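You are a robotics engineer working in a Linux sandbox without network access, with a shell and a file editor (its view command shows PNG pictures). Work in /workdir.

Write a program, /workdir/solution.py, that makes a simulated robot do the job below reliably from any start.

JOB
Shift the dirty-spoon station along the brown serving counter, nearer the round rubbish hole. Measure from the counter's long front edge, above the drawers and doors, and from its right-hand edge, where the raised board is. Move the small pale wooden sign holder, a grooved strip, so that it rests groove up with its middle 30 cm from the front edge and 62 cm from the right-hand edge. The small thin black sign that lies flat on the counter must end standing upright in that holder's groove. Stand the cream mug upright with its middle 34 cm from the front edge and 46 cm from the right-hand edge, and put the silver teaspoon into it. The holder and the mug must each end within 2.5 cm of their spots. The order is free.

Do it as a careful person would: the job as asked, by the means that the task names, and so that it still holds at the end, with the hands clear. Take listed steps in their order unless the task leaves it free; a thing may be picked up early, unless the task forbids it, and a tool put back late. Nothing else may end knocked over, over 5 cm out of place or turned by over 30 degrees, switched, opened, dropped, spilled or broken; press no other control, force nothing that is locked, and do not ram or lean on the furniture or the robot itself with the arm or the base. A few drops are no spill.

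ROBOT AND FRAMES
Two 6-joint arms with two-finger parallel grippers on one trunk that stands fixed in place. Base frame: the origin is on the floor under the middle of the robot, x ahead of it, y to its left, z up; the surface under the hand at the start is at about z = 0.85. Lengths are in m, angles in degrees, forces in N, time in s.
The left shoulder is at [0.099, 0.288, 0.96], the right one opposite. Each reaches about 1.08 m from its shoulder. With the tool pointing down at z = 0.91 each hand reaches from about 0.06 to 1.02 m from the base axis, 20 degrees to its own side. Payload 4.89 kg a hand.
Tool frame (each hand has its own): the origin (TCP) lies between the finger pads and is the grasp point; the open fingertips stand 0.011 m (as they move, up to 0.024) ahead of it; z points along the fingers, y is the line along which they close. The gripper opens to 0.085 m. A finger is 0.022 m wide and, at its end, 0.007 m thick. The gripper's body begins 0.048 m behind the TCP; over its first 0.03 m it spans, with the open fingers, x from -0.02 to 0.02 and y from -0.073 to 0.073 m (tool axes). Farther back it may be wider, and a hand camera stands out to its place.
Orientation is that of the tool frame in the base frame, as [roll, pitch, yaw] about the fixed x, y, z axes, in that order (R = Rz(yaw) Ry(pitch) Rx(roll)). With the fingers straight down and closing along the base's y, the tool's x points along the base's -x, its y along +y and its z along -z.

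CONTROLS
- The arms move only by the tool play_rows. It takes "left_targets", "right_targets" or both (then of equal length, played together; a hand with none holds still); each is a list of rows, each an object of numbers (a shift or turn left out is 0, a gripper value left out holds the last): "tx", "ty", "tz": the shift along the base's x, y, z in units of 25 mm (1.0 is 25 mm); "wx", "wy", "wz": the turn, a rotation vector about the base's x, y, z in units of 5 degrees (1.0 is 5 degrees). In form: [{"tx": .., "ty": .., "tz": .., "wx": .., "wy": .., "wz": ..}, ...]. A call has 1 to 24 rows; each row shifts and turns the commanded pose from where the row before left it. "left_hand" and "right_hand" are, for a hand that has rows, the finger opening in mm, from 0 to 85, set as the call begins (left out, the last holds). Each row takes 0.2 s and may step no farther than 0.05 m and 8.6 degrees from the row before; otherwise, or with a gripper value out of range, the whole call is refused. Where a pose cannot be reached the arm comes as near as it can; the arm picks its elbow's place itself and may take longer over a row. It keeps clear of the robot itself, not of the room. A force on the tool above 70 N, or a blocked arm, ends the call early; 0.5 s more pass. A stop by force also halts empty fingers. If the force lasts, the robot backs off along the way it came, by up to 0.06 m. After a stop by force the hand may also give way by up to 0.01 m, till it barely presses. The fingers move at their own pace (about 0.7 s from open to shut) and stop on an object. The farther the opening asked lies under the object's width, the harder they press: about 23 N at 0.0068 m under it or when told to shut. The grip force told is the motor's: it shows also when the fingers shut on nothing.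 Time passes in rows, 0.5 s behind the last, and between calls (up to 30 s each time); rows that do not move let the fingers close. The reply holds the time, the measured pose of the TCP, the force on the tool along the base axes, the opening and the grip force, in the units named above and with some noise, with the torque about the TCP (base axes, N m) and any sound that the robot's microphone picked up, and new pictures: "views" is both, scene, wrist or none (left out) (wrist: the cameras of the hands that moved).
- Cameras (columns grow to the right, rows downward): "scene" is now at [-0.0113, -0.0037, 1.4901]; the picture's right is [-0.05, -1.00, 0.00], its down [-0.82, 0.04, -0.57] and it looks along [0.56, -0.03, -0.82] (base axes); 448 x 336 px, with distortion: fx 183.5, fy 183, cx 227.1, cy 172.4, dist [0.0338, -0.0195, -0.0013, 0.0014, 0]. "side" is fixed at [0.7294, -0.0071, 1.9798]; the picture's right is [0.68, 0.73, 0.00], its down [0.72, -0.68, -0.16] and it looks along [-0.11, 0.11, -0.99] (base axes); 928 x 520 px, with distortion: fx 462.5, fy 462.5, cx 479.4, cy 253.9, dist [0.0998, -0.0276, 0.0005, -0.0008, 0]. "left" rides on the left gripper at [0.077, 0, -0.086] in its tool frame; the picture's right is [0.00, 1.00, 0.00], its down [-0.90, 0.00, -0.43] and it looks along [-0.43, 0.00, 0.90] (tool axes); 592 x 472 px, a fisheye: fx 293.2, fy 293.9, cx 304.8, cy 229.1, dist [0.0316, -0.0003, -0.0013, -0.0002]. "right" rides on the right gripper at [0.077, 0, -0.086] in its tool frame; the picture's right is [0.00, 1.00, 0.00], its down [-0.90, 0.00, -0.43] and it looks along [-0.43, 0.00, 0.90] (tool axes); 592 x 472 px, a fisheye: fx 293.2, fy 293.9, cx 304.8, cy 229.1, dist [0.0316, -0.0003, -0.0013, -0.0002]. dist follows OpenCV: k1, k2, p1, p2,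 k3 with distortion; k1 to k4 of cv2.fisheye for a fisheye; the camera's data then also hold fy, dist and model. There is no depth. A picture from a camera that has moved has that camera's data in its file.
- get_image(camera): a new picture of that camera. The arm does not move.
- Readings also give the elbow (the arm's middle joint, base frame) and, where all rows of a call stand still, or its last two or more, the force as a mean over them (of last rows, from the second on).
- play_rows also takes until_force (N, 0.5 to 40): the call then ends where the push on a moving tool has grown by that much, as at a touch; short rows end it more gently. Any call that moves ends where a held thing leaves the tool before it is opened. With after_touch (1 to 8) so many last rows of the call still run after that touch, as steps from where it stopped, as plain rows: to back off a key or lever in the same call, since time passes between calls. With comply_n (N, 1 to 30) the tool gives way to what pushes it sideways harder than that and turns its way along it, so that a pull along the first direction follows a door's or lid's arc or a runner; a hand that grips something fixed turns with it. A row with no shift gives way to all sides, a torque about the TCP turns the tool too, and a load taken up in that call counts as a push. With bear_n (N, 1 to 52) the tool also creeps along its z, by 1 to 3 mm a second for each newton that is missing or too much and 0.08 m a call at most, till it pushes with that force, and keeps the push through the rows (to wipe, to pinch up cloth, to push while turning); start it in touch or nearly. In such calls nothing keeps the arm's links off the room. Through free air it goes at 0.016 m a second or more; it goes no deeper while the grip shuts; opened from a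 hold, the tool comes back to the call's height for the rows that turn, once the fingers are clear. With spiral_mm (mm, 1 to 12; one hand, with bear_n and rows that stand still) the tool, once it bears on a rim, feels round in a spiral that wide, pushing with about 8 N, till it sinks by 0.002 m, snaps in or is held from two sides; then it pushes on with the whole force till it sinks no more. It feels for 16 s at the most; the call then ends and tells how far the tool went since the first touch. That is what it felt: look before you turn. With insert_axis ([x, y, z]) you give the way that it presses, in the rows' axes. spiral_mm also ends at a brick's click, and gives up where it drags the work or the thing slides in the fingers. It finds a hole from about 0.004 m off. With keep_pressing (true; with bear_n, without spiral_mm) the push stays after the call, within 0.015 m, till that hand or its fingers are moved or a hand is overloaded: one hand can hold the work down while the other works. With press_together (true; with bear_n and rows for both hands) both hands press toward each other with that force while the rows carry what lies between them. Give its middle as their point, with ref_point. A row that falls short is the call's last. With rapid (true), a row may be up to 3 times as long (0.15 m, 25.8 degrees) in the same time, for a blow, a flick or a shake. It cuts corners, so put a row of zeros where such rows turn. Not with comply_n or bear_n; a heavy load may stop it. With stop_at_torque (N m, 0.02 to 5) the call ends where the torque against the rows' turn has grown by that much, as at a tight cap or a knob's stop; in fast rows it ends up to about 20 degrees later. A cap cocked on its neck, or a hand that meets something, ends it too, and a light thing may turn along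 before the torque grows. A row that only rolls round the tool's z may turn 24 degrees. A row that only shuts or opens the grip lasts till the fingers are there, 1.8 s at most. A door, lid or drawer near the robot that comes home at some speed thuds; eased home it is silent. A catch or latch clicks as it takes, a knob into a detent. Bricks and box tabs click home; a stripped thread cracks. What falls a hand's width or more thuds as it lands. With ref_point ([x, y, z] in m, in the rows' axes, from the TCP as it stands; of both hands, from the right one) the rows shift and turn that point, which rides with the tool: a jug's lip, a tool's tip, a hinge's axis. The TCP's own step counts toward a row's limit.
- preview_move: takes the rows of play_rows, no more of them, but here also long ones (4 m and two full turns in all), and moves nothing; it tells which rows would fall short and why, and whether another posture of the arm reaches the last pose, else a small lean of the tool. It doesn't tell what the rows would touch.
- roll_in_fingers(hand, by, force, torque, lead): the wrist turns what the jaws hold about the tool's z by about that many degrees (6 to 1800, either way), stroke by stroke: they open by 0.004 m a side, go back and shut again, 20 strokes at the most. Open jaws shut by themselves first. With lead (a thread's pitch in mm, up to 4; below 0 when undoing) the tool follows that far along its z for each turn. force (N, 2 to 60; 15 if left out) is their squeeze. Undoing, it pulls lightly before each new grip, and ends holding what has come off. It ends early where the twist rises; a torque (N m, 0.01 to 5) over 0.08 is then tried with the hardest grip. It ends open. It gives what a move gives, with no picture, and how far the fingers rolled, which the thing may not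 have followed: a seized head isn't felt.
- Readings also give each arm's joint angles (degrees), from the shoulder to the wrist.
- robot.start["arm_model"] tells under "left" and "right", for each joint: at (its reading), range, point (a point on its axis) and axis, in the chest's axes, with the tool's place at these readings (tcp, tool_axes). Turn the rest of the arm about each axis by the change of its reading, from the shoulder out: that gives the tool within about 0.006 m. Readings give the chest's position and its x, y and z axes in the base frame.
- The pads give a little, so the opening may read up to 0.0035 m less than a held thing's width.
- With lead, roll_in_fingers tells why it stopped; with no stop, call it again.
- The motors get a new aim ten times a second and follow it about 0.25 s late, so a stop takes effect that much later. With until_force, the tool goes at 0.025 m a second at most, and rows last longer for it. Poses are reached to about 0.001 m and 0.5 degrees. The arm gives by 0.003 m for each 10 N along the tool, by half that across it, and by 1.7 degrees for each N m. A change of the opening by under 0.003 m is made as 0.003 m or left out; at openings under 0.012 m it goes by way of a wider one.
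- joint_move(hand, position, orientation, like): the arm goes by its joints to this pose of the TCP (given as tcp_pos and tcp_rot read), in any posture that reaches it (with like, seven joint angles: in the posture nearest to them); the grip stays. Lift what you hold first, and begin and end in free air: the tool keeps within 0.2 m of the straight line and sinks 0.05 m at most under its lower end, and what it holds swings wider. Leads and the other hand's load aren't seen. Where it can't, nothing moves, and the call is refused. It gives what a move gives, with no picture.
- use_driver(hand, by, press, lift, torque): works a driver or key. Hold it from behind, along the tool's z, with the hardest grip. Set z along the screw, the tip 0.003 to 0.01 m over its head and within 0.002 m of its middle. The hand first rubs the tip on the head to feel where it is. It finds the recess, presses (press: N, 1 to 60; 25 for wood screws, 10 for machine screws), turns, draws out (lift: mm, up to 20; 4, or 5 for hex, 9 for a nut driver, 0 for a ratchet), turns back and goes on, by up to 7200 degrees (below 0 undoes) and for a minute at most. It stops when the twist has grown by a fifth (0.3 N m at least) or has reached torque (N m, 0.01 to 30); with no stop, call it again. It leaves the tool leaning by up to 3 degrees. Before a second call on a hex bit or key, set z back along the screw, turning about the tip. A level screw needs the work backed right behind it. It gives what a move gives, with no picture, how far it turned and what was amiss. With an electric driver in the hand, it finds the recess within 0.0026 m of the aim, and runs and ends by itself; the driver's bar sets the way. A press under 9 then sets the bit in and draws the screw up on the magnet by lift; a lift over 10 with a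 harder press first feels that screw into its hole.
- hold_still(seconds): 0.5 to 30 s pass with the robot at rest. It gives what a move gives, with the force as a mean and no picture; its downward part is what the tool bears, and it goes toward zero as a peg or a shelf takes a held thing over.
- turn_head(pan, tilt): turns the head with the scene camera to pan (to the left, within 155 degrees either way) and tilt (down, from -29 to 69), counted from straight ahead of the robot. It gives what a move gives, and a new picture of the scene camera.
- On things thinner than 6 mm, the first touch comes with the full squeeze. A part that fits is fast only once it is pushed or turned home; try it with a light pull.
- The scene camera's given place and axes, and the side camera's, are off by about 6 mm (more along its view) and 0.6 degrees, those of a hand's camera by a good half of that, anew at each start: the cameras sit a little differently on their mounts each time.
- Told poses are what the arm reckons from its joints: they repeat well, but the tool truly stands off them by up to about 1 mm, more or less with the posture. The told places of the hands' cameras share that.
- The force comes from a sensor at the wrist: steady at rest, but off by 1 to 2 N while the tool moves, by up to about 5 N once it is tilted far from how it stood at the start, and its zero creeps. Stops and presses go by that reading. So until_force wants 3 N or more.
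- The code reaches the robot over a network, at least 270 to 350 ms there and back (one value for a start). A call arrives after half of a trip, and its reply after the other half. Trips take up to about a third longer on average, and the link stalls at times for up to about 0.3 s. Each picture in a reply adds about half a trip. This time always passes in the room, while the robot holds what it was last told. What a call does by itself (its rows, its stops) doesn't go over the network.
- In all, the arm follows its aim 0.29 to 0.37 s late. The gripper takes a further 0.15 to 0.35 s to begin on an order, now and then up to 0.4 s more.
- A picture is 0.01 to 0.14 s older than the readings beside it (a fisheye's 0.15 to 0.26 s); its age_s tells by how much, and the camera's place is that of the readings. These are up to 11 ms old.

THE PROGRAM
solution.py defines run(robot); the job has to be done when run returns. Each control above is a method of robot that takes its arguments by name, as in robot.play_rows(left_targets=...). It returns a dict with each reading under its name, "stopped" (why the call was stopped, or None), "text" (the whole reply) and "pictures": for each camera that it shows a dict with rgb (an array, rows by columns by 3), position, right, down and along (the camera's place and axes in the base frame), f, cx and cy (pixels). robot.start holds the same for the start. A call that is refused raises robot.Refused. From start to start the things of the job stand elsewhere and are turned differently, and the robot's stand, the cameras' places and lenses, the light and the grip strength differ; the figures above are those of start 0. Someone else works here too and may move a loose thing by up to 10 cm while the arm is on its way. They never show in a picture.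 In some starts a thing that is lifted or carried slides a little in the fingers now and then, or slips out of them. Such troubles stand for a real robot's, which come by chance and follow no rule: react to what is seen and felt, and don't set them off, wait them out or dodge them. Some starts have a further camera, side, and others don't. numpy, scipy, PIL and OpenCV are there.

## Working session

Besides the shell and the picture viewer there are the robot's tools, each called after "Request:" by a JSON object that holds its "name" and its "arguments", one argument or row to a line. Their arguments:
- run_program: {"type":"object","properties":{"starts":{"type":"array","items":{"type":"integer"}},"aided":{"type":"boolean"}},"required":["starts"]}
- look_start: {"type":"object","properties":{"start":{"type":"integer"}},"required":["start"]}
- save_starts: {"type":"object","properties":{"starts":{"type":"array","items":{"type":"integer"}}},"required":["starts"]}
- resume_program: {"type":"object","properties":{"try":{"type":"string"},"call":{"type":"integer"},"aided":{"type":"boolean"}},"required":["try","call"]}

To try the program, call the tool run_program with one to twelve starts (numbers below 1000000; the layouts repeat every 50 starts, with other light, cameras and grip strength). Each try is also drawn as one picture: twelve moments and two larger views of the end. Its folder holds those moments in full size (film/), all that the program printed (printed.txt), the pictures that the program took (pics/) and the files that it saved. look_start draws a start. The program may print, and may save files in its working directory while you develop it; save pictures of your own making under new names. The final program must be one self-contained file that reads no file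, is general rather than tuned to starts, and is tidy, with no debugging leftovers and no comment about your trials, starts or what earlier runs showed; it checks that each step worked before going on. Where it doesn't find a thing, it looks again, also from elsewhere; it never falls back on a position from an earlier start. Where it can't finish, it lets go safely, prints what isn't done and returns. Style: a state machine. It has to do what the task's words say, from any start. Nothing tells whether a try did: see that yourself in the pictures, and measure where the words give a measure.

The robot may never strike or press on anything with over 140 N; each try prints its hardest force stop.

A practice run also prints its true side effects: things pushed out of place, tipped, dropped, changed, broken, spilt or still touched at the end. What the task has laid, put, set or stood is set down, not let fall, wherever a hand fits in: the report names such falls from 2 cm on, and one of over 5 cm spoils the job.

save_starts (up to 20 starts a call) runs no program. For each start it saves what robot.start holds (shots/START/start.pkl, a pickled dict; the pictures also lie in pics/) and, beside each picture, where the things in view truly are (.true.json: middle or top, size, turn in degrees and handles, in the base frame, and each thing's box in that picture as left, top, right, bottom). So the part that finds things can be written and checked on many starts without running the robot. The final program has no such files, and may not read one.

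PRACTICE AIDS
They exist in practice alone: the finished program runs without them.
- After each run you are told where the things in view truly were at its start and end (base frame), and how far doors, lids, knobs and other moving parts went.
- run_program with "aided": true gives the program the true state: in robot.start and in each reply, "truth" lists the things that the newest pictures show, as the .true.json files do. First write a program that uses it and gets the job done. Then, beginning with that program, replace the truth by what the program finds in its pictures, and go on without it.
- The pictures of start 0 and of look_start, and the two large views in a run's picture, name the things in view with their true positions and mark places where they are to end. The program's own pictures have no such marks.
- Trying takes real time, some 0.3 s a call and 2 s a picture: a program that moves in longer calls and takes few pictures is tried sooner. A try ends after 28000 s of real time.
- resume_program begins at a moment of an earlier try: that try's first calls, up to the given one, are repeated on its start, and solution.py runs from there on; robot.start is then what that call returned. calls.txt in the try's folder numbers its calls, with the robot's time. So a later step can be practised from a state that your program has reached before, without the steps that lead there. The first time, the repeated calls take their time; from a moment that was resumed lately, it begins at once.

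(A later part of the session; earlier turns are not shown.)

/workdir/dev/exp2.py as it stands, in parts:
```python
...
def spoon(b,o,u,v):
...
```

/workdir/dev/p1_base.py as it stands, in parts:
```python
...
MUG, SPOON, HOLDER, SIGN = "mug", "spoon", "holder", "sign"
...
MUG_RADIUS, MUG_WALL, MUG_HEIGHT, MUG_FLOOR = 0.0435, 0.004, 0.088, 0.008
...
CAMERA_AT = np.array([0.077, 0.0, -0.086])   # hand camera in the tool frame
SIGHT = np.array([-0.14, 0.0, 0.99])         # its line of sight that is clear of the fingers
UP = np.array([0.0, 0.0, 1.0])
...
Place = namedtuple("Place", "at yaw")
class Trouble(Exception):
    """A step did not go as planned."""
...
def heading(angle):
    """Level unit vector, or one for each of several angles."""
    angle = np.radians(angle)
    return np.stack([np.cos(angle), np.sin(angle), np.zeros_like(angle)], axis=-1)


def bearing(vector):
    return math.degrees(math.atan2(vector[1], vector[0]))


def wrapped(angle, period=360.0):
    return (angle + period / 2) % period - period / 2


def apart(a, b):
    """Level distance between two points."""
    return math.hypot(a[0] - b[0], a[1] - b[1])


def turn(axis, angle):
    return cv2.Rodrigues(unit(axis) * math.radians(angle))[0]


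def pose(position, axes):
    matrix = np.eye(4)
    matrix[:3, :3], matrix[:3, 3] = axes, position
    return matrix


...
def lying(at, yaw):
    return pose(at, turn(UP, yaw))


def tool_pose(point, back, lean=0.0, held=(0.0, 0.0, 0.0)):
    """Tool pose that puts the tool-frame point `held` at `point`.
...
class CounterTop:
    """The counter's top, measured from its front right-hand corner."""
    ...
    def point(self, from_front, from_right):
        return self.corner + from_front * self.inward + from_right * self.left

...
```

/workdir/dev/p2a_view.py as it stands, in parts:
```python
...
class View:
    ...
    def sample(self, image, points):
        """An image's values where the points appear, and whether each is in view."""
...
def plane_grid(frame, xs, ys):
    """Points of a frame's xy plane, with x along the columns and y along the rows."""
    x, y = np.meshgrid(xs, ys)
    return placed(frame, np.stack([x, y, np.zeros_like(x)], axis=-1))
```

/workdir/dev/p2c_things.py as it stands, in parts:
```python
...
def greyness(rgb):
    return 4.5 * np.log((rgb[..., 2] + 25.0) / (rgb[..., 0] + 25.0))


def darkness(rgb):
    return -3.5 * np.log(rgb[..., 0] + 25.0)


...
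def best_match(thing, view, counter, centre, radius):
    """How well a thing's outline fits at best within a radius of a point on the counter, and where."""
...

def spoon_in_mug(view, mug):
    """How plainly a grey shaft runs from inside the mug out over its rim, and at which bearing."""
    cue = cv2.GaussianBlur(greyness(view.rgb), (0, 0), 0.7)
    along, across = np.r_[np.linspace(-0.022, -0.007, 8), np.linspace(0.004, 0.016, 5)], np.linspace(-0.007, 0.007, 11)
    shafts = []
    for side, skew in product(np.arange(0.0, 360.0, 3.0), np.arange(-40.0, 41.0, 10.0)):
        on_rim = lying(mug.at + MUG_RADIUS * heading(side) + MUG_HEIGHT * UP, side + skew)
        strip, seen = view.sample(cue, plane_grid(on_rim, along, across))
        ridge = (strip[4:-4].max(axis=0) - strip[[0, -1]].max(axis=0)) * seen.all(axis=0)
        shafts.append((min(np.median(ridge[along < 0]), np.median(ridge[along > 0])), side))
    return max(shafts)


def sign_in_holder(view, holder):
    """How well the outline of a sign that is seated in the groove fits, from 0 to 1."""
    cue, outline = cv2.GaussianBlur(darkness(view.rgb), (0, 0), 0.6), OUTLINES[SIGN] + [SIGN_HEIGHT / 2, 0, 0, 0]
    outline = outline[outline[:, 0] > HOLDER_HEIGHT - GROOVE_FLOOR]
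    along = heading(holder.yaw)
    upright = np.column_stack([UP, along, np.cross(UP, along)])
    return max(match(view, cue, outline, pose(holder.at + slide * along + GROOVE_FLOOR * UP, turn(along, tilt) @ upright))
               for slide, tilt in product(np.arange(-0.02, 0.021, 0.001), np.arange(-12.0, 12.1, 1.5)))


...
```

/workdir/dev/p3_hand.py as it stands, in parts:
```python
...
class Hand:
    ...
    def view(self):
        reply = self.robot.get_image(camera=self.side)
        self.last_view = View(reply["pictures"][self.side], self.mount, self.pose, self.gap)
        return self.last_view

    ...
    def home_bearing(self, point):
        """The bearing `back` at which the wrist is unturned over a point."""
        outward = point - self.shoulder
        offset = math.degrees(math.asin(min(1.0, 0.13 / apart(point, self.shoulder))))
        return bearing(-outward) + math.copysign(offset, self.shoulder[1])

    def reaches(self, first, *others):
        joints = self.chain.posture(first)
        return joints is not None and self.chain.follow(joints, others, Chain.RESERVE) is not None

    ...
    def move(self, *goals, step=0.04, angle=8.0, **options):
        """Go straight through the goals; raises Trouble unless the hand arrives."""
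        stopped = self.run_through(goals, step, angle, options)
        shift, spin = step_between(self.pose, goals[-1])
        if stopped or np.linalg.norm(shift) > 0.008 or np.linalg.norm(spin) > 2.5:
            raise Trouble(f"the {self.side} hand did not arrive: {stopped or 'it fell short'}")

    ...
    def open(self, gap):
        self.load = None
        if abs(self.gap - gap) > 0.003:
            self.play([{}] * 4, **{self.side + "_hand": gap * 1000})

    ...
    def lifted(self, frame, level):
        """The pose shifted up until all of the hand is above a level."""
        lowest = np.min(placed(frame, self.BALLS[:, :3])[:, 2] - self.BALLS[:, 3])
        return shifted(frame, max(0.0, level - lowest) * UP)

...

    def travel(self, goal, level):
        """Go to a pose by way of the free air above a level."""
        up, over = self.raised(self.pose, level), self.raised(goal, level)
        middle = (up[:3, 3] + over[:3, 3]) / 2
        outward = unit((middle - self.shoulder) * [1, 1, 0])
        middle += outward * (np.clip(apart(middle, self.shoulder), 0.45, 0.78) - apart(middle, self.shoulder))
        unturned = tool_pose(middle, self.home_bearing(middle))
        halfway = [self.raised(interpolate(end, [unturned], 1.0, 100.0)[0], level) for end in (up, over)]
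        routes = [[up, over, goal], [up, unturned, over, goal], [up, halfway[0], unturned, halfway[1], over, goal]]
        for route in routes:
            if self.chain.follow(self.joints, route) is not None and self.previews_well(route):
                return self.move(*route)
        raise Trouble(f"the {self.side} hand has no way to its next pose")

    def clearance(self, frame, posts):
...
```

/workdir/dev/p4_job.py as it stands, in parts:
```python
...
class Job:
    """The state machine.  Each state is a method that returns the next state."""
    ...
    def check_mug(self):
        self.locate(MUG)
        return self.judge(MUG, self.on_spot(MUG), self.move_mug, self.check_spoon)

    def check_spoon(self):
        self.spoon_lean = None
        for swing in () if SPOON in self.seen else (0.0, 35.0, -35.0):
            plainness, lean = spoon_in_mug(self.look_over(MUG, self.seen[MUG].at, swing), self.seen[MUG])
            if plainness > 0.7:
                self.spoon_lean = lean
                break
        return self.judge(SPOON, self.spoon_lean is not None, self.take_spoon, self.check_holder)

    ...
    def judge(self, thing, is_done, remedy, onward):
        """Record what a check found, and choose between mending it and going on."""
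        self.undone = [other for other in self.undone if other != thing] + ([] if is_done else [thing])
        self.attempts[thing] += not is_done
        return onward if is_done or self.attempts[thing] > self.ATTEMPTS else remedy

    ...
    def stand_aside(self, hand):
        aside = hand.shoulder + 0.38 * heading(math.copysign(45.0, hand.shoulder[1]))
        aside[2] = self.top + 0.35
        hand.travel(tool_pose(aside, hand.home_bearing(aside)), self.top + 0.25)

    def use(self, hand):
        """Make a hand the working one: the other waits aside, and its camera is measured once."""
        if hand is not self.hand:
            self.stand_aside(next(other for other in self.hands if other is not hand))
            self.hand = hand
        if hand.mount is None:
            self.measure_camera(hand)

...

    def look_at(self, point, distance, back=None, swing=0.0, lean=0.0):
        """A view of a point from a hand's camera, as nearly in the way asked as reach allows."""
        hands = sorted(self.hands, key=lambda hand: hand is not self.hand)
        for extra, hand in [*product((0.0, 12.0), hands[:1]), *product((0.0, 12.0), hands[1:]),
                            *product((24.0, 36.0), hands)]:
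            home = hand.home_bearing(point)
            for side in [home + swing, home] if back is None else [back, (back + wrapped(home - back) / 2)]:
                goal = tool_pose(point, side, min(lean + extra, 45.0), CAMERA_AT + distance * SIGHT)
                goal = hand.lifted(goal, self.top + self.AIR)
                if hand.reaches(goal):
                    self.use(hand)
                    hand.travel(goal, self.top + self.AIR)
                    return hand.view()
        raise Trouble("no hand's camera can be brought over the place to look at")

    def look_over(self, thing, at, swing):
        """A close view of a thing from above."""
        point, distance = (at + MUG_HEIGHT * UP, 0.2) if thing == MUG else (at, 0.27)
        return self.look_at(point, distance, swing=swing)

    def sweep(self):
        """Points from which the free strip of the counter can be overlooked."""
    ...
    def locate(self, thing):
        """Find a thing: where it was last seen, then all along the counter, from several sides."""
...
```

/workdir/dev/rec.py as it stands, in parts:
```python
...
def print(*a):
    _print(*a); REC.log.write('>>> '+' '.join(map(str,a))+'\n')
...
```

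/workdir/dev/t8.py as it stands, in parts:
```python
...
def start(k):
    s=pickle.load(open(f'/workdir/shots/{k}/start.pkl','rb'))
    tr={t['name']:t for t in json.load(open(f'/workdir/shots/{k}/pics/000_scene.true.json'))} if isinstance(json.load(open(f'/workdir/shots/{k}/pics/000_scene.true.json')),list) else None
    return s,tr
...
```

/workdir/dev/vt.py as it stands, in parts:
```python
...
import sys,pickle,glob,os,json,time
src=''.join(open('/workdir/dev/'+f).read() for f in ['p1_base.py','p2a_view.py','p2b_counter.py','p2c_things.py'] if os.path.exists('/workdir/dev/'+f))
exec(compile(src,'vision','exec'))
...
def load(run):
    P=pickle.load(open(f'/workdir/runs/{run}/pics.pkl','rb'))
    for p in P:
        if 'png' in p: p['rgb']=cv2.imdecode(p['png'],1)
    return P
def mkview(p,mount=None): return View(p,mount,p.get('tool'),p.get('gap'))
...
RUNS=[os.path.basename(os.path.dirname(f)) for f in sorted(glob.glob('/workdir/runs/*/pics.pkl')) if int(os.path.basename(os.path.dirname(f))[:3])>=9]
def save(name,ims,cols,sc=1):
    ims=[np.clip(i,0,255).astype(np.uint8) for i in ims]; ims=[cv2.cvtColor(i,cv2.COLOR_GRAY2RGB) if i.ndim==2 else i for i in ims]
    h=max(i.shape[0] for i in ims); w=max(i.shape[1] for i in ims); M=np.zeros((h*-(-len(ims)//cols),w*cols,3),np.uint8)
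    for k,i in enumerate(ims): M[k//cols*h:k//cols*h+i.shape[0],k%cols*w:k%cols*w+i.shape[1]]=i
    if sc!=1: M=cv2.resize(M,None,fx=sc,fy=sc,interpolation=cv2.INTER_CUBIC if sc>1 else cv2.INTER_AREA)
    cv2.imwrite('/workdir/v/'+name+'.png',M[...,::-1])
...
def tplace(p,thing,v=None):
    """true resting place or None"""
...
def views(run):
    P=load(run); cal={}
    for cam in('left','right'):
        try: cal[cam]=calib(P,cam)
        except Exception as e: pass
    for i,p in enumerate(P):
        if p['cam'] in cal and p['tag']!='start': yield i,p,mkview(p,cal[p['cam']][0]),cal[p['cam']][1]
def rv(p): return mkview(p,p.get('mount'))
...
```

View /workdir/v/d.png

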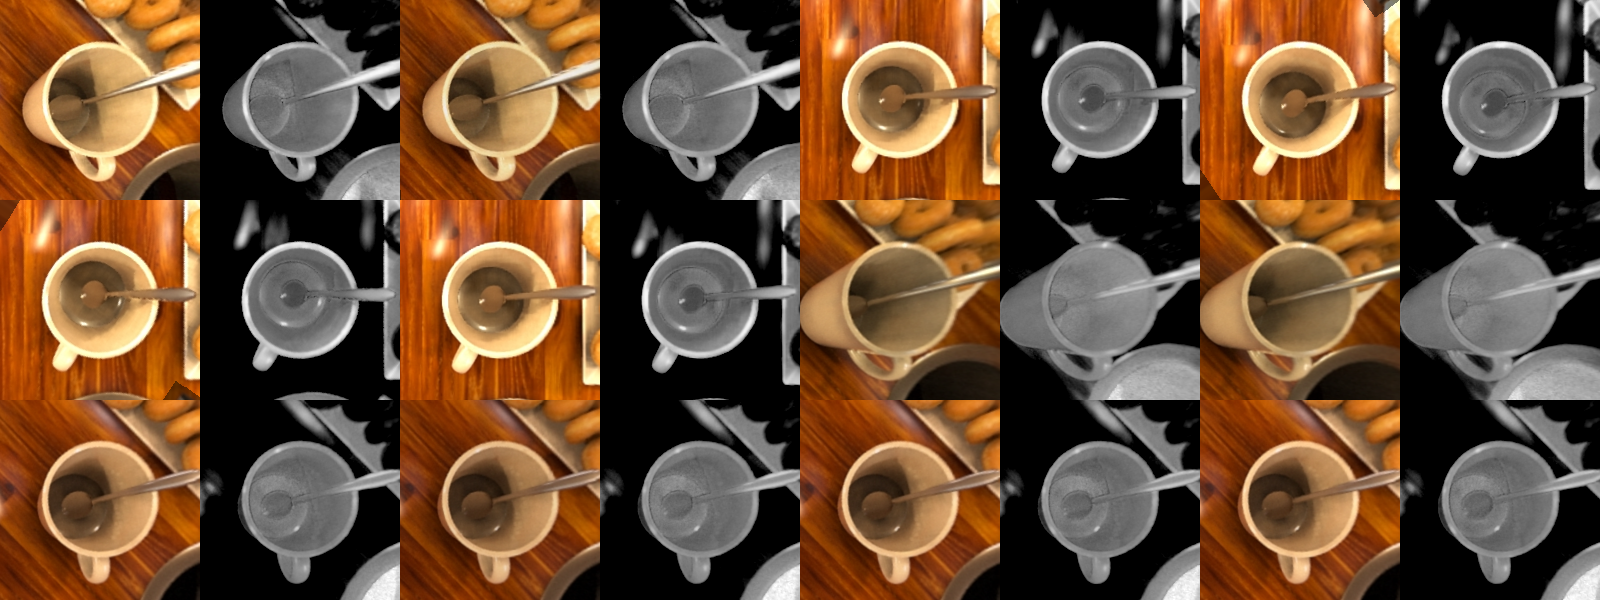

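```bash
cd /workdir/dev; python3 - <<'E'
s=open('p2c_things.py').read()
a=s.index('def spoon_in_mug'); b=s.index('def sign_in_holder')
s=s[:a]+'''def spoon_in_mug(view, mug):
    """How plainly a shaft runs from inside the mug out over its rim, and at which bearing.

    It is greyer than what lies around the mug, and greyer or darker than the mug's inside.
    """
    cues = cv2.GaussianBlur(np.dstack([greyness(view.rgb), darkness(view.rgb)]), (0, 0), 0.7)
    along, across = np.r_[np.linspace(-0.022, -0.007, 8), np.linspace(0.004, 0.016, 5)], np.linspace(-0.007, 0.007, 11)
    shafts = []
    for side, skew in product(np.arange(0.0, 360.0, 3.0), np.arange(-30.0, 31.0, 10.0)):
        on_rim = lying(mug.at + MUG_RADIUS * heading(side) + MUG_HEIGHT * UP, side + skew)
        strip, seen = view.sample(cues, plane_grid(on_rim, along, across))
        ridge = (strip[4:-4].max(axis=0) - strip[[0, -1]].max(axis=0)) * seen.all(axis=0)[:, None]
        shafts.append((min(np.percentile(ridge[along < 0].max(axis=1), 25), np.median(ridge[along > 0, 0])), side))
    return max(shafts)


'''+s[b:]
open('p2c_things.py','w').write(s)
E
cat > t19.py <<'E'
from vt import *
S={True:[],False:[]}; H=[]
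for run in RUNS:
    P=load(run); n=0
    V=[(i,p,v,top) for i,p,v,top in views(run)] if run<'012' else [(i,p,rv(p),0.85) for i,p in enumerate(P) if p.get('mount') is not None]
    for i,p,v,top in V:
        if not any(k in p['tag'] for k in('check_spoon','check_mug')) or 'measure' in p['tag']: continue
        pl=tplace(p,MUG,v)
        if pl is None: continue
        s,q=best_match(MUG,v,true_frame(p['truth']),np.array([*pl.at[:2],top]),0.03)
        if s<0.5: continue
        sp=p['truth']['teaspoon']; inside=apart(sp['centre'],pl.at)<0.045
        if inside:
            n+=1
            if run<'012' or n>5: continue
        sc,ln=spoon_in_mug(v,q)
        S[inside].append((round(float(sc),2),round(wrapped(ln-bearing(np.array(sp['centre'])-q.at))) if inside else None))
print(S[True]); print([a for a,b in S[False]])
E
python3 t19.py
cat > t20.py <<'E'
import pickle
src=''.join(open('/workdir/dev/'+f).read()+'\n\n' for f in ['p1_base.py','p2a_view.py','p2b_counter.py','p2c_things.py','p3_hand.py','p4_job.py'])
exec(src)
import json
def true_frame(tr):
    t=tr['middle counter top']; u=heading(t['yaw']+90); v=heading(t['yaw']+180)
    return CounterTop(np.array(t['top'])-0.34*u-0.64*v,t['yaw']+90,1.12)
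class R: pass
def job(k):
    r=R(); r.start=pickle.load(open(f'/workdir/shots/{k}/start.pkl','rb')); j=Job(r)
    j.counter=true_frame({t['name']:t for t in json.load(open(f'/workdir/shots/{k}/pics/000_scene.true.json'))['things']}); return j
if __name__=='__main__':
  for k in(28,2,0,20):
    j=job(k); h=j.hands[0]
    for name,pt,d in(('mug',j.counter.point(.34,.46)+.088*UP,.2),('mug0',j.counter.point(.36,.97)+.088*UP,.2),('holder',j.counter.point(.3,.62),.27),('sweep',j.counter.point(.23,.42),.36)):
        print(k,name,[(l,[s for s in(0,45,-45,90,-90,135,-135,180) if h.reaches(tool_pose(pt,h.home_bearing(pt)+s,l,CAMERA_AT+d*SIGHT))]) for l in(0,12,24)])
E
python3 t20.py
```

```text
[(1.78, 1), (1.69, 0), (1.69, 1), (1.62, -2), (0.84, 1), (0.97, 2), (0.92, 2), (0.78, 2), (0.84, 2), (0.32, -2), (0.45, 2), (0.35, 2), (0.59, -2), (0.58, -2), (1.39, 4), (0.78, 0), (1.38, 4), (0.84, 0)]
[0.15, 0.18, 0.28, 0.57, 0.39, 0.38, 0.6, 0.36, 0.39, 0.47, 0.1, 0.08, 0.3, 0.14, 0.1, 0.05, 0.29, 0.59, 0.49, 0.22, 0.06, 0.5, 0.4, 0.43, 0.59, 0.4, 0.41, 0.48, 0.53, 0.6, 0.48, 0.45, 0.47, 0.36, 0.4, 0.42, 0.49, 0.4, 0.49, 0.51, 0.45, 0.52, 0.48, 0.48, 0.46, 0.5, 0.5, 0.53, 0.36, 0.26, 0.15, 0.52, 0.53, 0.27, 0.38, 0.14, 0.3, 0.67, 0.71, 0.39, 0.5, 0.47, 0.5, 0.53, 0.24, 0.45, 0.39, 0.04, 0.31, 0.43, 0.2, 0.17, 0.35, 0.43, 0.71, 0.11, 0.12, 0.08, 0.07]
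28 mug [(0, []), (12, []), (24, [])]
28 mug0 [(0, [-135]), (12, [0]), (24, [0, 45, -45])]
28 holder [(0, [135, -135]), (12, [0, 45, -45, 90]), (24, [0, 45, -45, 90])]
28 sweep [(0, []), (12, [0]), (24, [0, 45, -45])]
2 mug [(0, []), (12, []), (24, [0, 45])]
2 mug0 [(0, [90, -90, 135, -135]), (12, [0, 45, -45, 90, -90]), (24, [0, 45, -45, 90, -90])]
2 holder [(0, [0, 45, -45, 90, -90, 135, -135]), (12, [0, 45, -45, 90, -90, 135]), (24, [0, 45, -45, 90, -90])]
2 sweep [(0, []), (12, [0, 45, -45]), (24, [0, 45, -45])]
0 mug [(0, []), (12, []), (24, [0])]
0 mug0 [(0, [-135]), (12, []), (24, [0, 45, -45])]
0 holder [(0, [90, -90, 135, -135]), (12, [0, 45, -45, 90, -90]), (24, [0, 45, -45, 90])]
0 sweep [(0, []), (12, [0, 45, -45]), (24, [0, 45, -45])]
20 mug [(0, [0, 45, -45, 90, -90, 135, -135]), (12, [0, 45, -45, 90, -90, 135, -135]), (24, [0, 45, -45, 90, -90, 135])]
20 mug0 [(0, []), (12, []), (24, [])]
20 holder [(0, [0, 45, -45, 90, -90, 135, -135]), (12, [0, 45, -45, 90, -90, 135, -135]), (24, [0, 45, -45, 90, -90])]
20 sweep [(0, [0, 45, -45, 90, -90, 135, -135]), (12, [0, 45, -45, 90, -90, 135, -135]), (24, [0, 45, -45, 90, -90, 135, -135])]
```

```bash
cd /workdir/dev; cat > t21.py <<'E'
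from vt import *
D=[]
for run in RUNS:
    P=load(run); n=0; m=0
    V=[(i,p,v,top) for i,p,v,top in views(run)] if run<'012' else [(i,p,rv(p),0.85) for i,p in enumerate(P) if p.get('mount') is not None]
    for i,p,v,top in V:
        if not any(k in p['tag'] for k in('check_spoon','check_mug')) or 'measure' in p['tag']: continue
        pl=tplace(p,MUG,v)
        if pl is None: continue
        s,q=best_match(MUG,v,true_frame(p['truth']),np.array([*pl.at[:2],top]),0.03)
        if s<0.5: continue
        sp=p['truth']['teaspoon']; inside=apart(sp['centre'],pl.at)<0.045
        if inside:
            n+=1
            if run<'012' and not run.endswith(('20','28')) or n>5 or (run=='010_start28' and 'mug' in p['tag']): continue
        else:
            m+=1
            if m>6: continue
        D.append((run,i,{k:x for k,x in p.items() if k!='png'},v.mount,Place(q.at,pl.yaw),inside))
pickle.dump([(a,b,c,d,tuple(e),f) for a,b,c,d,e,f in D],open('/tmp/spoon.pkl','wb'))
E
python3 t21.py; cat > t22.py <<'E'
from vt import *
D=pickle.load(open('/tmp/spoon.pkl','rb')); R=[]
for run,i,p,mount,q,inside in D:
    v=mkview(p,mount); q=Place(*q); sc,ln=spoon_in_mug(v,q); R.append((sc,inside,ln,v,q))
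print('true',sorted(round(float(r[0]),2) for r in R if r[1])); print('false',sorted(round(float(r[0]),2) for r in R if not r[1])[-12:])
ims=[]
for sc,inside,ln,v,q in sorted([r for r in R if not r[1]],key=lambda r:-r[0])[:10]+sorted([r for r in R if r[1]],key=lambda r:r[0])[:5]:
    g=np.arange(-.075,.075,.0005)
    rgb,ok=v.sample(v.rgb,plane_grid(lying(q.at+MUG_HEIGHT*UP,0),g,g[::-1])); rgb=np.ascontiguousarray(rgb).astype(np.uint8)
    c=heading(ln)*87; cv2.circle(rgb,(int(150+c[0]),int(150-c[1])),6,(0,255,0),1); cv2.putText(rgb,'%.2f'%sc,(2,14),0,0.5,(255,255,0),1); ims.append(rgb)
save('d',ims,5)
E
python3 t22.py
```

```text
true [0.32, 0.35, 0.45, 0.58, 0.59, 0.78, 0.78, 0.84, 0.84, 0.84, 0.92, 0.97, 1.0, 1.04, 1.07, 1.08, 1.08, 1.12, 1.38, 1.39, 1.62, 1.69, 1.69, 1.78]
false [0.52, 0.53, 0.53, 0.53, 0.57, 0.59, 0.59, 0.6, 0.6, 0.67, 0.71, 0.71]
```

View /workdir/v/d.png

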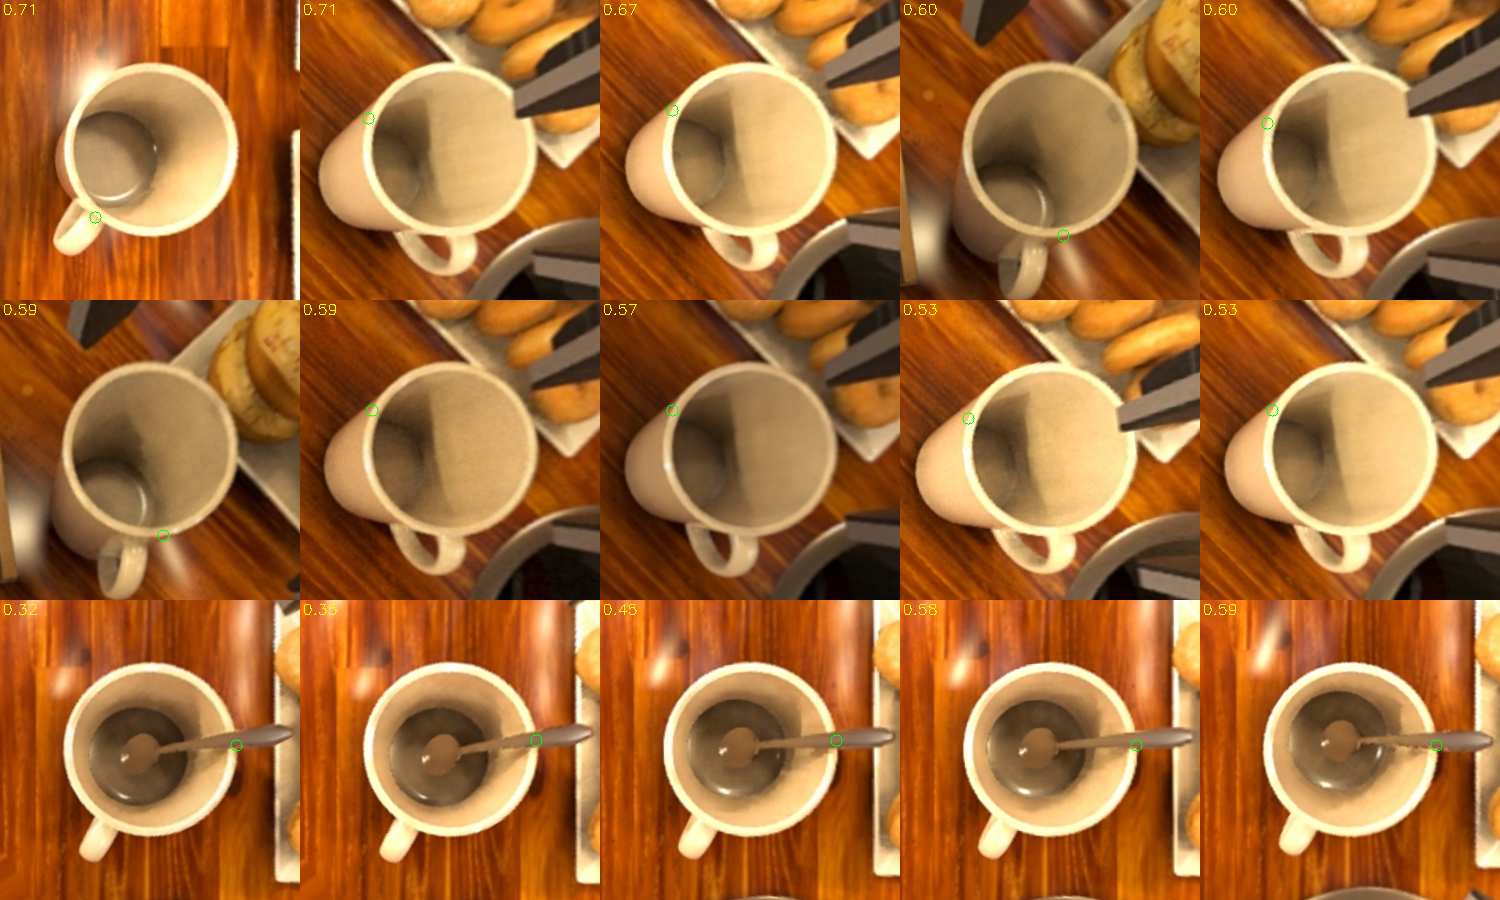

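```bash
cd /workdir/dev; python3 - <<'E'
s=open('p2c_things.py').read()
a=s.index('def spoon_in_mug'); b=s.index('def sign_in_holder')
s=s[:a]+'''def spoon_in_mug(view, mug):
    """How plainly a shaft runs from inside the mug out over its rim, and at which bearing.

    It is greyer than what lies around the mug, and greyer or darker than the mug itself.
    """
    cues = cv2.GaussianBlur(np.dstack([greyness(view.rgb), darkness(view.rgb)]), (0, 0), 0.7)
    radii = np.array([0.029, 0.032, 0.035, 0.0405, 0.0415, 0.0425, 0.048, 0.053, 0.058])[:, None]
    bearings, shafts = np.arange(0.0, 360.0, 1.5), []
    for slant in np.arange(-0.6, 0.61, 0.15):
        strips, seen = zip(*(view.sample(cues, mug.at + MUG_HEIGHT * UP + radii[..., None] * heading(
            bearings + np.degrees((slant * (radii - MUG_RADIUS) + aside) / radii)))
            for aside in (-0.007, 0.007, -0.0015, 0.0, 0.0015)))
        ridge = (np.max(strips[2:], axis=0) - np.max(strips[:2], axis=0)) * np.all(seen, axis=0)[..., None]
        parts = ridge[:3].max(axis=-1), ridge[3:6].max(axis=-1), ridge[6:, :, 0]
        shafts += zip(np.median(parts, axis=1).min(axis=0), bearings)
    return max(shafts)


'''+s[b:]
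open('p2c_things.py','w').write(s)
E
python3 t22.py
```

```text
true [0.73, 0.79, 0.79, 0.8, 0.98, 0.99, 1.01, 1.03, 1.06, 1.1, 1.11, 1.12, 1.12, 1.14, 1.14, 1.18, 1.26, 1.33, 1.54, 1.56, 1.79, 1.82, 1.83, 1.84]
false [0.19, 0.2, 0.22, 0.22, 0.23, 0.23, 0.24, 0.24, 0.28, 0.35, 0.36, 0.36]
```

```bash
cd /workdir/dev; python3 - <<'E'
s=open('p4_job.py').read()
def rep(a,b):
    global s
    assert a in s,a
    s=s.replace(a,b)
a=s.index('    def look_at'); b=s.index('    def look_over')
s=s[:a]+'''    def look_at(self, point, distance, back=None, swing=0.0, lean=0.0):
        """A view of a point from a hand's camera, as nearly in the way asked as reach allows.

        The camera gets farther out when the wrist is turned, or tilted toward the shoulder.
        """
        hands = sorted(self.hands, key=lambda hand: hand is not self.hand)
        for tilts, hand in product(((0.0, 12.0), (24.0, 36.0)), hands):
            home = hand.home_bearing(point)
            sides = [home + swing, home + 110.0, home - 110.0] if back is None else [back, back + wrapped(home - back) / 2]
            for side, tilt in product(sides, tilts):
                upright = tool_pose(np.zeros(3), side, lean, CAMERA_AT + distance * SIGHT)
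                goal = hand.lifted(pose(point, turn(heading(home + 90.0), tilt)) @ upright, self.top + self.AIR)
                if hand.reaches(goal):
                    self.use(hand)
                    route = hand.route(goal, self.top + self.AIR)
                    if route is not None:
                        hand.move(*route)
                        return hand.view()
        raise Trouble("no hand's camera can be brought over the place to look at")

'''+s[b:]
rep('plainness > 0.7','plainness > 0.5')
rep('''        self.locate(MUG)
        return self.judge(MUG''','''        last = self.seen.get(MUG)
        mug = self.locate(MUG)
        if self.spoon_lean is not None and last is not None and apart(mug.at, last.at) < 0.01:
            self.seen[MUG] = Place(mug.at, last.yaw)    # the spoon's handle could be taken for the mug's
        return self.judge(MUG''')
rep('''0.38 * heading(math.copysign(45.0, hand.shoulder[1]))
        aside[2] = self.top + 0.35''','''0.38 * heading(math.copysign(70.0, hand.shoulder[1]))
        aside[2] = self.top + 0.38''')
open('p4_job.py','w').write(s)
s=open('p3_hand.py').read()
rep('''    def travel(self, goal, level):
        """Go to a pose by way of the free air above a level."""
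''','''    def route(self, goal, level):
        """Poses that lead to a goal by way of the free air above a level, or None."""
''')
rep('''                return self.move(*route)
        raise Trouble(f"the {self.side} hand has no way to its next pose")
''','''                return route
        return None

    def travel(self, goal, level):
        route = self.route(goal, level)
        if route is None:
            raise Trouble(f"the {self.side} hand has no way to its next pose")
        self.move(*route)
''')
open('p3_hand.py','w').write(s)
E
cat > t23.py <<'E'
from t20 import *
for k in(28,2,0,7,20):
    j=job(k)
    print(k,'aside',[h.reaches(tool_pose(np.array([*(h.shoulder+0.38*heading(math.copysign(70,h.shoulder[1])))[:2],1.23]),h.home_bearing(h.shoulder+0.38*heading(math.copysign(70,h.shoulder[1]))))) for h in j.hands])
    for name,pt,d in(('mug',j.counter.point(.34,.46)+.088*UP,.2),('mug0',j.counter.point(.36,.97)+.088*UP,.2),('holder',j.counter.point(.3,.62),.27),('holder0',j.counter.point(.31,1.035),.27),('sweep',j.counter.point(.23,.42),.36),('sweep4',j.counter.point(.23,1.15),.36)):
        out=[]
        for h in j.hands:
            home=h.home_bearing(pt)
            out.append([(t,s) for t in(0,12,24,36) for s in(0,110,-110) if h.reaches(pose(pt,turn(heading(home+90),t))@tool_pose(np.zeros(3),home+s,0,CAMERA_AT+d*SIGHT))][:4])
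        print('  ',name,out)
E
python3 t23.py
```

```text
28 aside [True, True]
   mug [[(24, 110), (24, -110), (36, 0), (36, 110)], [(36, 110), (36, -110)]]
   mug0 [[(12, 0), (12, 110), (12, -110), (24, 0)], [(0, 0), (0, 110), (0, -110), (12, 0)]]
   holder [[(0, 110), (0, -110), (12, 0), (12, 110)], [(12, 0), (12, 110), (12, -110), (24, 0)]]
   holder0 [[(0, 110), (0, -110), (12, 0), (12, 110)], [(0, 0), (0, 110), (0, -110), (12, 0)]]
   sweep [[(12, 0), (12, 110), (12, -110), (24, 0)], [(36, 0), (36, 110), (36, -110)]]
   sweep4 [[(0, 0), (0, 110), (0, -110), (12, 0)], [(0, 0), (0, 110), (0, -110), (12, 0)]]
2 aside [True, True]
   mug [[(12, 110), (12, -110), (24, 0), (24, 110)], [(36, 110), (36, -110)]]
   mug0 [[(0, 110), (0, -110), (12, 0), (12, 110)], [(0, 0), (0, 110), (0, -110), (12, 0)]]
   holder [[(0, 0), (0, 110), (0, -110), (12, 0)], [(12, 0), (12, 110), (12, -110), (24, 0)]]
   holder0 [[(0, 0), (0, 110), (0, -110), (12, 0)], [(0, 0), (0, 110), (0, -110), (12, 0)]]
   sweep [[(12, 0), (12, 110), (12, -110), (24, 0)], [(36, 0), (36, 110), (36, -110)]]
   sweep4 [[(0, 0), (0, 110), (0, -110), (12, 0)], [(0, 0), (0, 110), (0, -110), (12, 0)]]
0 aside [True, True]
   mug [[(12, 110), (12, -110), (24, 0), (24, 110)], [(24, 110), (24, -110), (36, 0), (36, 110)]]
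   mug0 [[(12, 110), (12, -110), (24, 0), (24, 110)], [(0, 0), (0, 110), (0, -110), (12, 0)]]
   holder [[(0, 110), (0, -110), (12, 0), (12, 110)], [(0, 110), (0, -110), (12, 0), (12, 110)]]
   holder0 [[(0, 110), (0, -110), (12, 0), (12, 110)], [(0, 0), (0, 110), (0, -110), (12, 0)]]
   sweep [[(12, 0), (12, 110), (12, -110), (24, 0)], [(24, 110), (24, -110), (36, 0), (36, 110)]]
   sweep4 [[(0, 110), (0, -110), (12, 0), (12, 110)], [(0, 0), (0, 110), (0, -110), (12, 0)]]
7 aside [True, True]
   mug [[(12, 0), (12, 110), (12, -110), (24, 0)], [(24, 0), (24, 110), (24, -110), (36, 0)]]
   mug0 [[(0, 110), (0, -110), (12, 0), (12, 110)], [(0, 0), (0, 110), (0, -110), (12, 0)]]
   holder [[(0, 0), (0, 110), (0, -110), (12, 0)], [(0, 0), (0, 110), (0, -110), (12, 0)]]
   holder0 [[(0, 0), (0, 110), (0, -110), (12, 0)], [(0, 0), (0, 110), (0, -110), (12, 0)]]
   sweep [[(0, 110), (0, -110), (12, 0), (12, 110)], [(24, 0), (24, 110), (24, -110), (36, 0)]]
   sweep4 [[(0, 0), (0, 110), (0, -110), (12, 0)], [(0, 0), (0, 110), (0, -110), (12, 0)]]
20 aside [True, True]
   mug [[(0, 0), (0, 110), (0, -110), (12, 0)], [(24, 110), (24, -110), (36, 0), (36, 110)]]
   mug0 [[(24, 110), (24, -110), (36, 0), (36, 110)], [(0, 0), (0, 110), (0, -110), (12, 0)]]
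   holder [[(0, 0), (0, 110), (0, -110), (12, 0)], [(12, 0), (12, 110), (12, -110), (24, 0)]]
   holder0 [[(24, 110), (24, -110), (36, 0), (36, 110)], [(0, 0), (0, 110), (0, -110), (12, 0)]]
   sweep [[(0, 0), (0, 110), (0, -110), (12, 0)], [(24, 0), (24, 110), (24, -110), (36, 0)]]
   sweep4 [[(24, 110), (24, -110), (36, 0), (36, 110)], [(0, 0), (0, 110), (0, -110), (12, 0)]]
```

```bash
cd /workdir/dev; ls; cat build.sh; wc -l p*.py; cat p1_base.py
```

```text
aid.py
build.sh
core0.py
dump.py
exp1.py
exp2.py
exp3.py
exp_common.py
kin1.py
p1_base.py
p2a_view.py
p2b_counter.py
p2c_things.py
p3_hand.py
p4_job.aided.bak
p4_job.py
rec.py
t1.py
t10.py
t11.py
t12.py
t13.py
t14.py
t15.py
t16.py
t17.py
t18.py
t19.py
t2.py
t20.py
t21.py
t22.py
t23.py
t3.py
t4.py
t5.py
t6.py
t7.py
t8.py
t9.py
track.py
util.py
vt.py
#!/bin/bash
cd /workdir/dev
P="p1_base.py p2a_view.py p2b_counter.py p2c_things.py p3_hand.py p4_job.py"
python3 - $1 $2 $P <<'PY'
import sys,os
mode=sys.argv[1]; parts=sys.argv[2:]
extra=[] if parts[0].startswith('p1_') else [parts.pop(0)]
if mode=='rec': parts+=['rec.py']+extra
open('../solution.py','w').write('\n\n\n'.join(open(p).read().strip('\n') for p in parts)+'\n')
PY
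python3 -m py_compile ../solution.py && rm -rf ../__pycache__
python3 -m pyflakes ../solution.py 2>/dev/null | head
  145 p1_base.py
   73 p2a_view.py
  110 p2b_counter.py
  212 p2c_things.py
  212 p3_hand.py
  663 p4_job.py
 1415 total
"""Shift the dirty-spoon station along the serving counter.

A state machine checks the mug, the spoon, the holder and the sign in turn with
the hand cameras and puts right whichever is not as asked, until one whole round
of checks finds nothing to do.  Lengths are in metres and angles in degrees.
"""
import math
from collections import Counter, namedtuple
from itertools import combinations, product

import cv2
import numpy as np
from scipy.optimize import least_squares
from scipy.spatial.transform import Rotation

MUG, SPOON, HOLDER, SIGN = "mug", "spoon", "holder", "sign"

# Distances from the front edge and from the right-hand edge.
SPOTS = {HOLDER: (0.30, 0.62), MUG: (0.34, 0.46)}
SPOT_TOLERANCE = {HOLDER: 0.016, MUG: 0.011}
GOALS = {MUG: "on its spot", SPOON: "in the mug", HOLDER: "on its spot", SIGN: "standing in the holder"}

NOMINAL_TOP, EDGE_ROUNDING = 0.85, 0.002
MUG_RADIUS, MUG_WALL, MUG_HEIGHT, MUG_FLOOR = 0.0435, 0.004, 0.088, 0.008
MUG_MIDDLE = 0.007    # from its axis toward the handle
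HOLDER_LENGTH, HOLDER_WIDTH, HOLDER_HEIGHT = 0.100, 0.024, 0.018
GROOVE_WIDTH, GROOVE_FLOOR = 0.004, 0.007
SIGN_WIDTH, SIGN_HEIGHT, SIGN_SHOULDER, SIGN_THICKNESS = 0.098, 0.078, 0.0685, 0.003
SPOON_LENGTH = 0.130

TIP, OPEN_TIP = 0.0235, 0.0115               # shut and open fingertips, ahead of the TCP
CAMERA_AT = np.array([0.077, 0.0, -0.086])   # hand camera in the tool frame
SIGHT = np.array([-0.14, 0.0, 0.99])         # its line of sight that is clear of the fingers
UP = np.array([0.0, 0.0, 1.0])

# Where a thing rests on the counter.  Its yaw points to the mug's handle, the
# spoon's bowl, the sign's crest, or either end of the holder.
Place = namedtuple("Place", "at yaw")


class Trouble(Exception):
    """A step did not go as planned."""


# ------------------------------------------------------------------ geometry

def unit(vector):
    return np.asarray(vector, float) / np.linalg.norm(vector)


def heading(angle):
    """Level unit vector, or one for each of several angles."""
    angle = np.radians(angle)
    return np.stack([np.cos(angle), np.sin(angle), np.zeros_like(angle)], axis=-1)


def bearing(vector):
    return math.degrees(math.atan2(vector[1], vector[0]))


def wrapped(angle, period=360.0):
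    return (angle + period / 2) % period - period / 2


def apart(a, b):
    """Level distance between two points."""
    return math.hypot(a[0] - b[0], a[1] - b[1])


def turn(axis, angle):
    return cv2.Rodrigues(unit(axis) * math.radians(angle))[0]


def pose(position, axes):
    matrix = np.eye(4)
    matrix[:3, :3], matrix[:3, 3] = axes, position
    return matrix


def shifted(frame, shift):
    return pose(frame[:3, 3] + shift, frame[:3, :3])


def placed(frame, points):
    """Points given in a frame, as seen from outside it."""
    return np.asarray(points) @ frame[:3, :3].T + frame[:3, 3]


def lying(at, yaw):
    return pose(at, turn(UP, yaw))


def tool_pose(point, back, lean=0.0, held=(0.0, 0.0, 0.0)):
    """Tool pose that puts the tool-frame point `held` at `point`.

    The fingers point down, the camera is on the side with the bearing `back`,
    and `lean` swings the wrist over to that side.
    """
    x, y = heading(back), heading(back - 90.0)
    axes = turn(y, -lean) @ np.column_stack([x, y, -UP])
    return pose(point - axes @ held, axes)


def step_between(a, b):
    """Shift, and rotation vector in degrees, from one pose to another."""
    return b[:3, 3] - a[:3, 3], Rotation.from_matrix(b[:3, :3] @ a[:3, :3].T).as_rotvec(degrees=True)


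def interpolate(start, goals, step, angle):
    """Poses along straight lines through the goals, at most step and angle apart."""
    poses = []
    for goal in goals:
        shift, spin = step_between(start, goal)
        count = max(1, math.ceil(max(np.linalg.norm(shift) / step, np.linalg.norm(spin) / angle)))
        for part in np.arange(1, count + 1) / count:
            axes = cv2.Rodrigues(np.radians(spin) * part)[0] @ start[:3, :3]
            poses.append(pose(start[:3, 3] + shift * part, axes))
        start = goal
    return poses


def middle_of(thing, place):
    return place.at + (MUG_MIDDLE if thing == MUG else 0.0) * heading(place.yaw)


class CounterTop:
    """The counter's top, measured from its front right-hand corner."""

    def __init__(self, corner, inward_bearing, length):
        self.corner, self.yaw, self.length = np.array(corner, float), inward_bearing, length
        self.inward, self.left = heading(self.yaw), heading(self.yaw + 90.0)

    def point(self, from_front, from_right):
        return self.corner + from_front * self.inward + from_right * self.left

    def measure(self, point):
        offset = point - self.corner
        return offset @ self.inward, offset @ self.left

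    def is_free_at(self, point):
        """Whether a point is over the strip in front of the food, where the job's things can be."""
        from_front, from_right = self.measure(point)
        return (-0.01 < from_front) & (from_front < 0.48) & (0.05 < from_right) & (from_right < self.length + 0.25)
```

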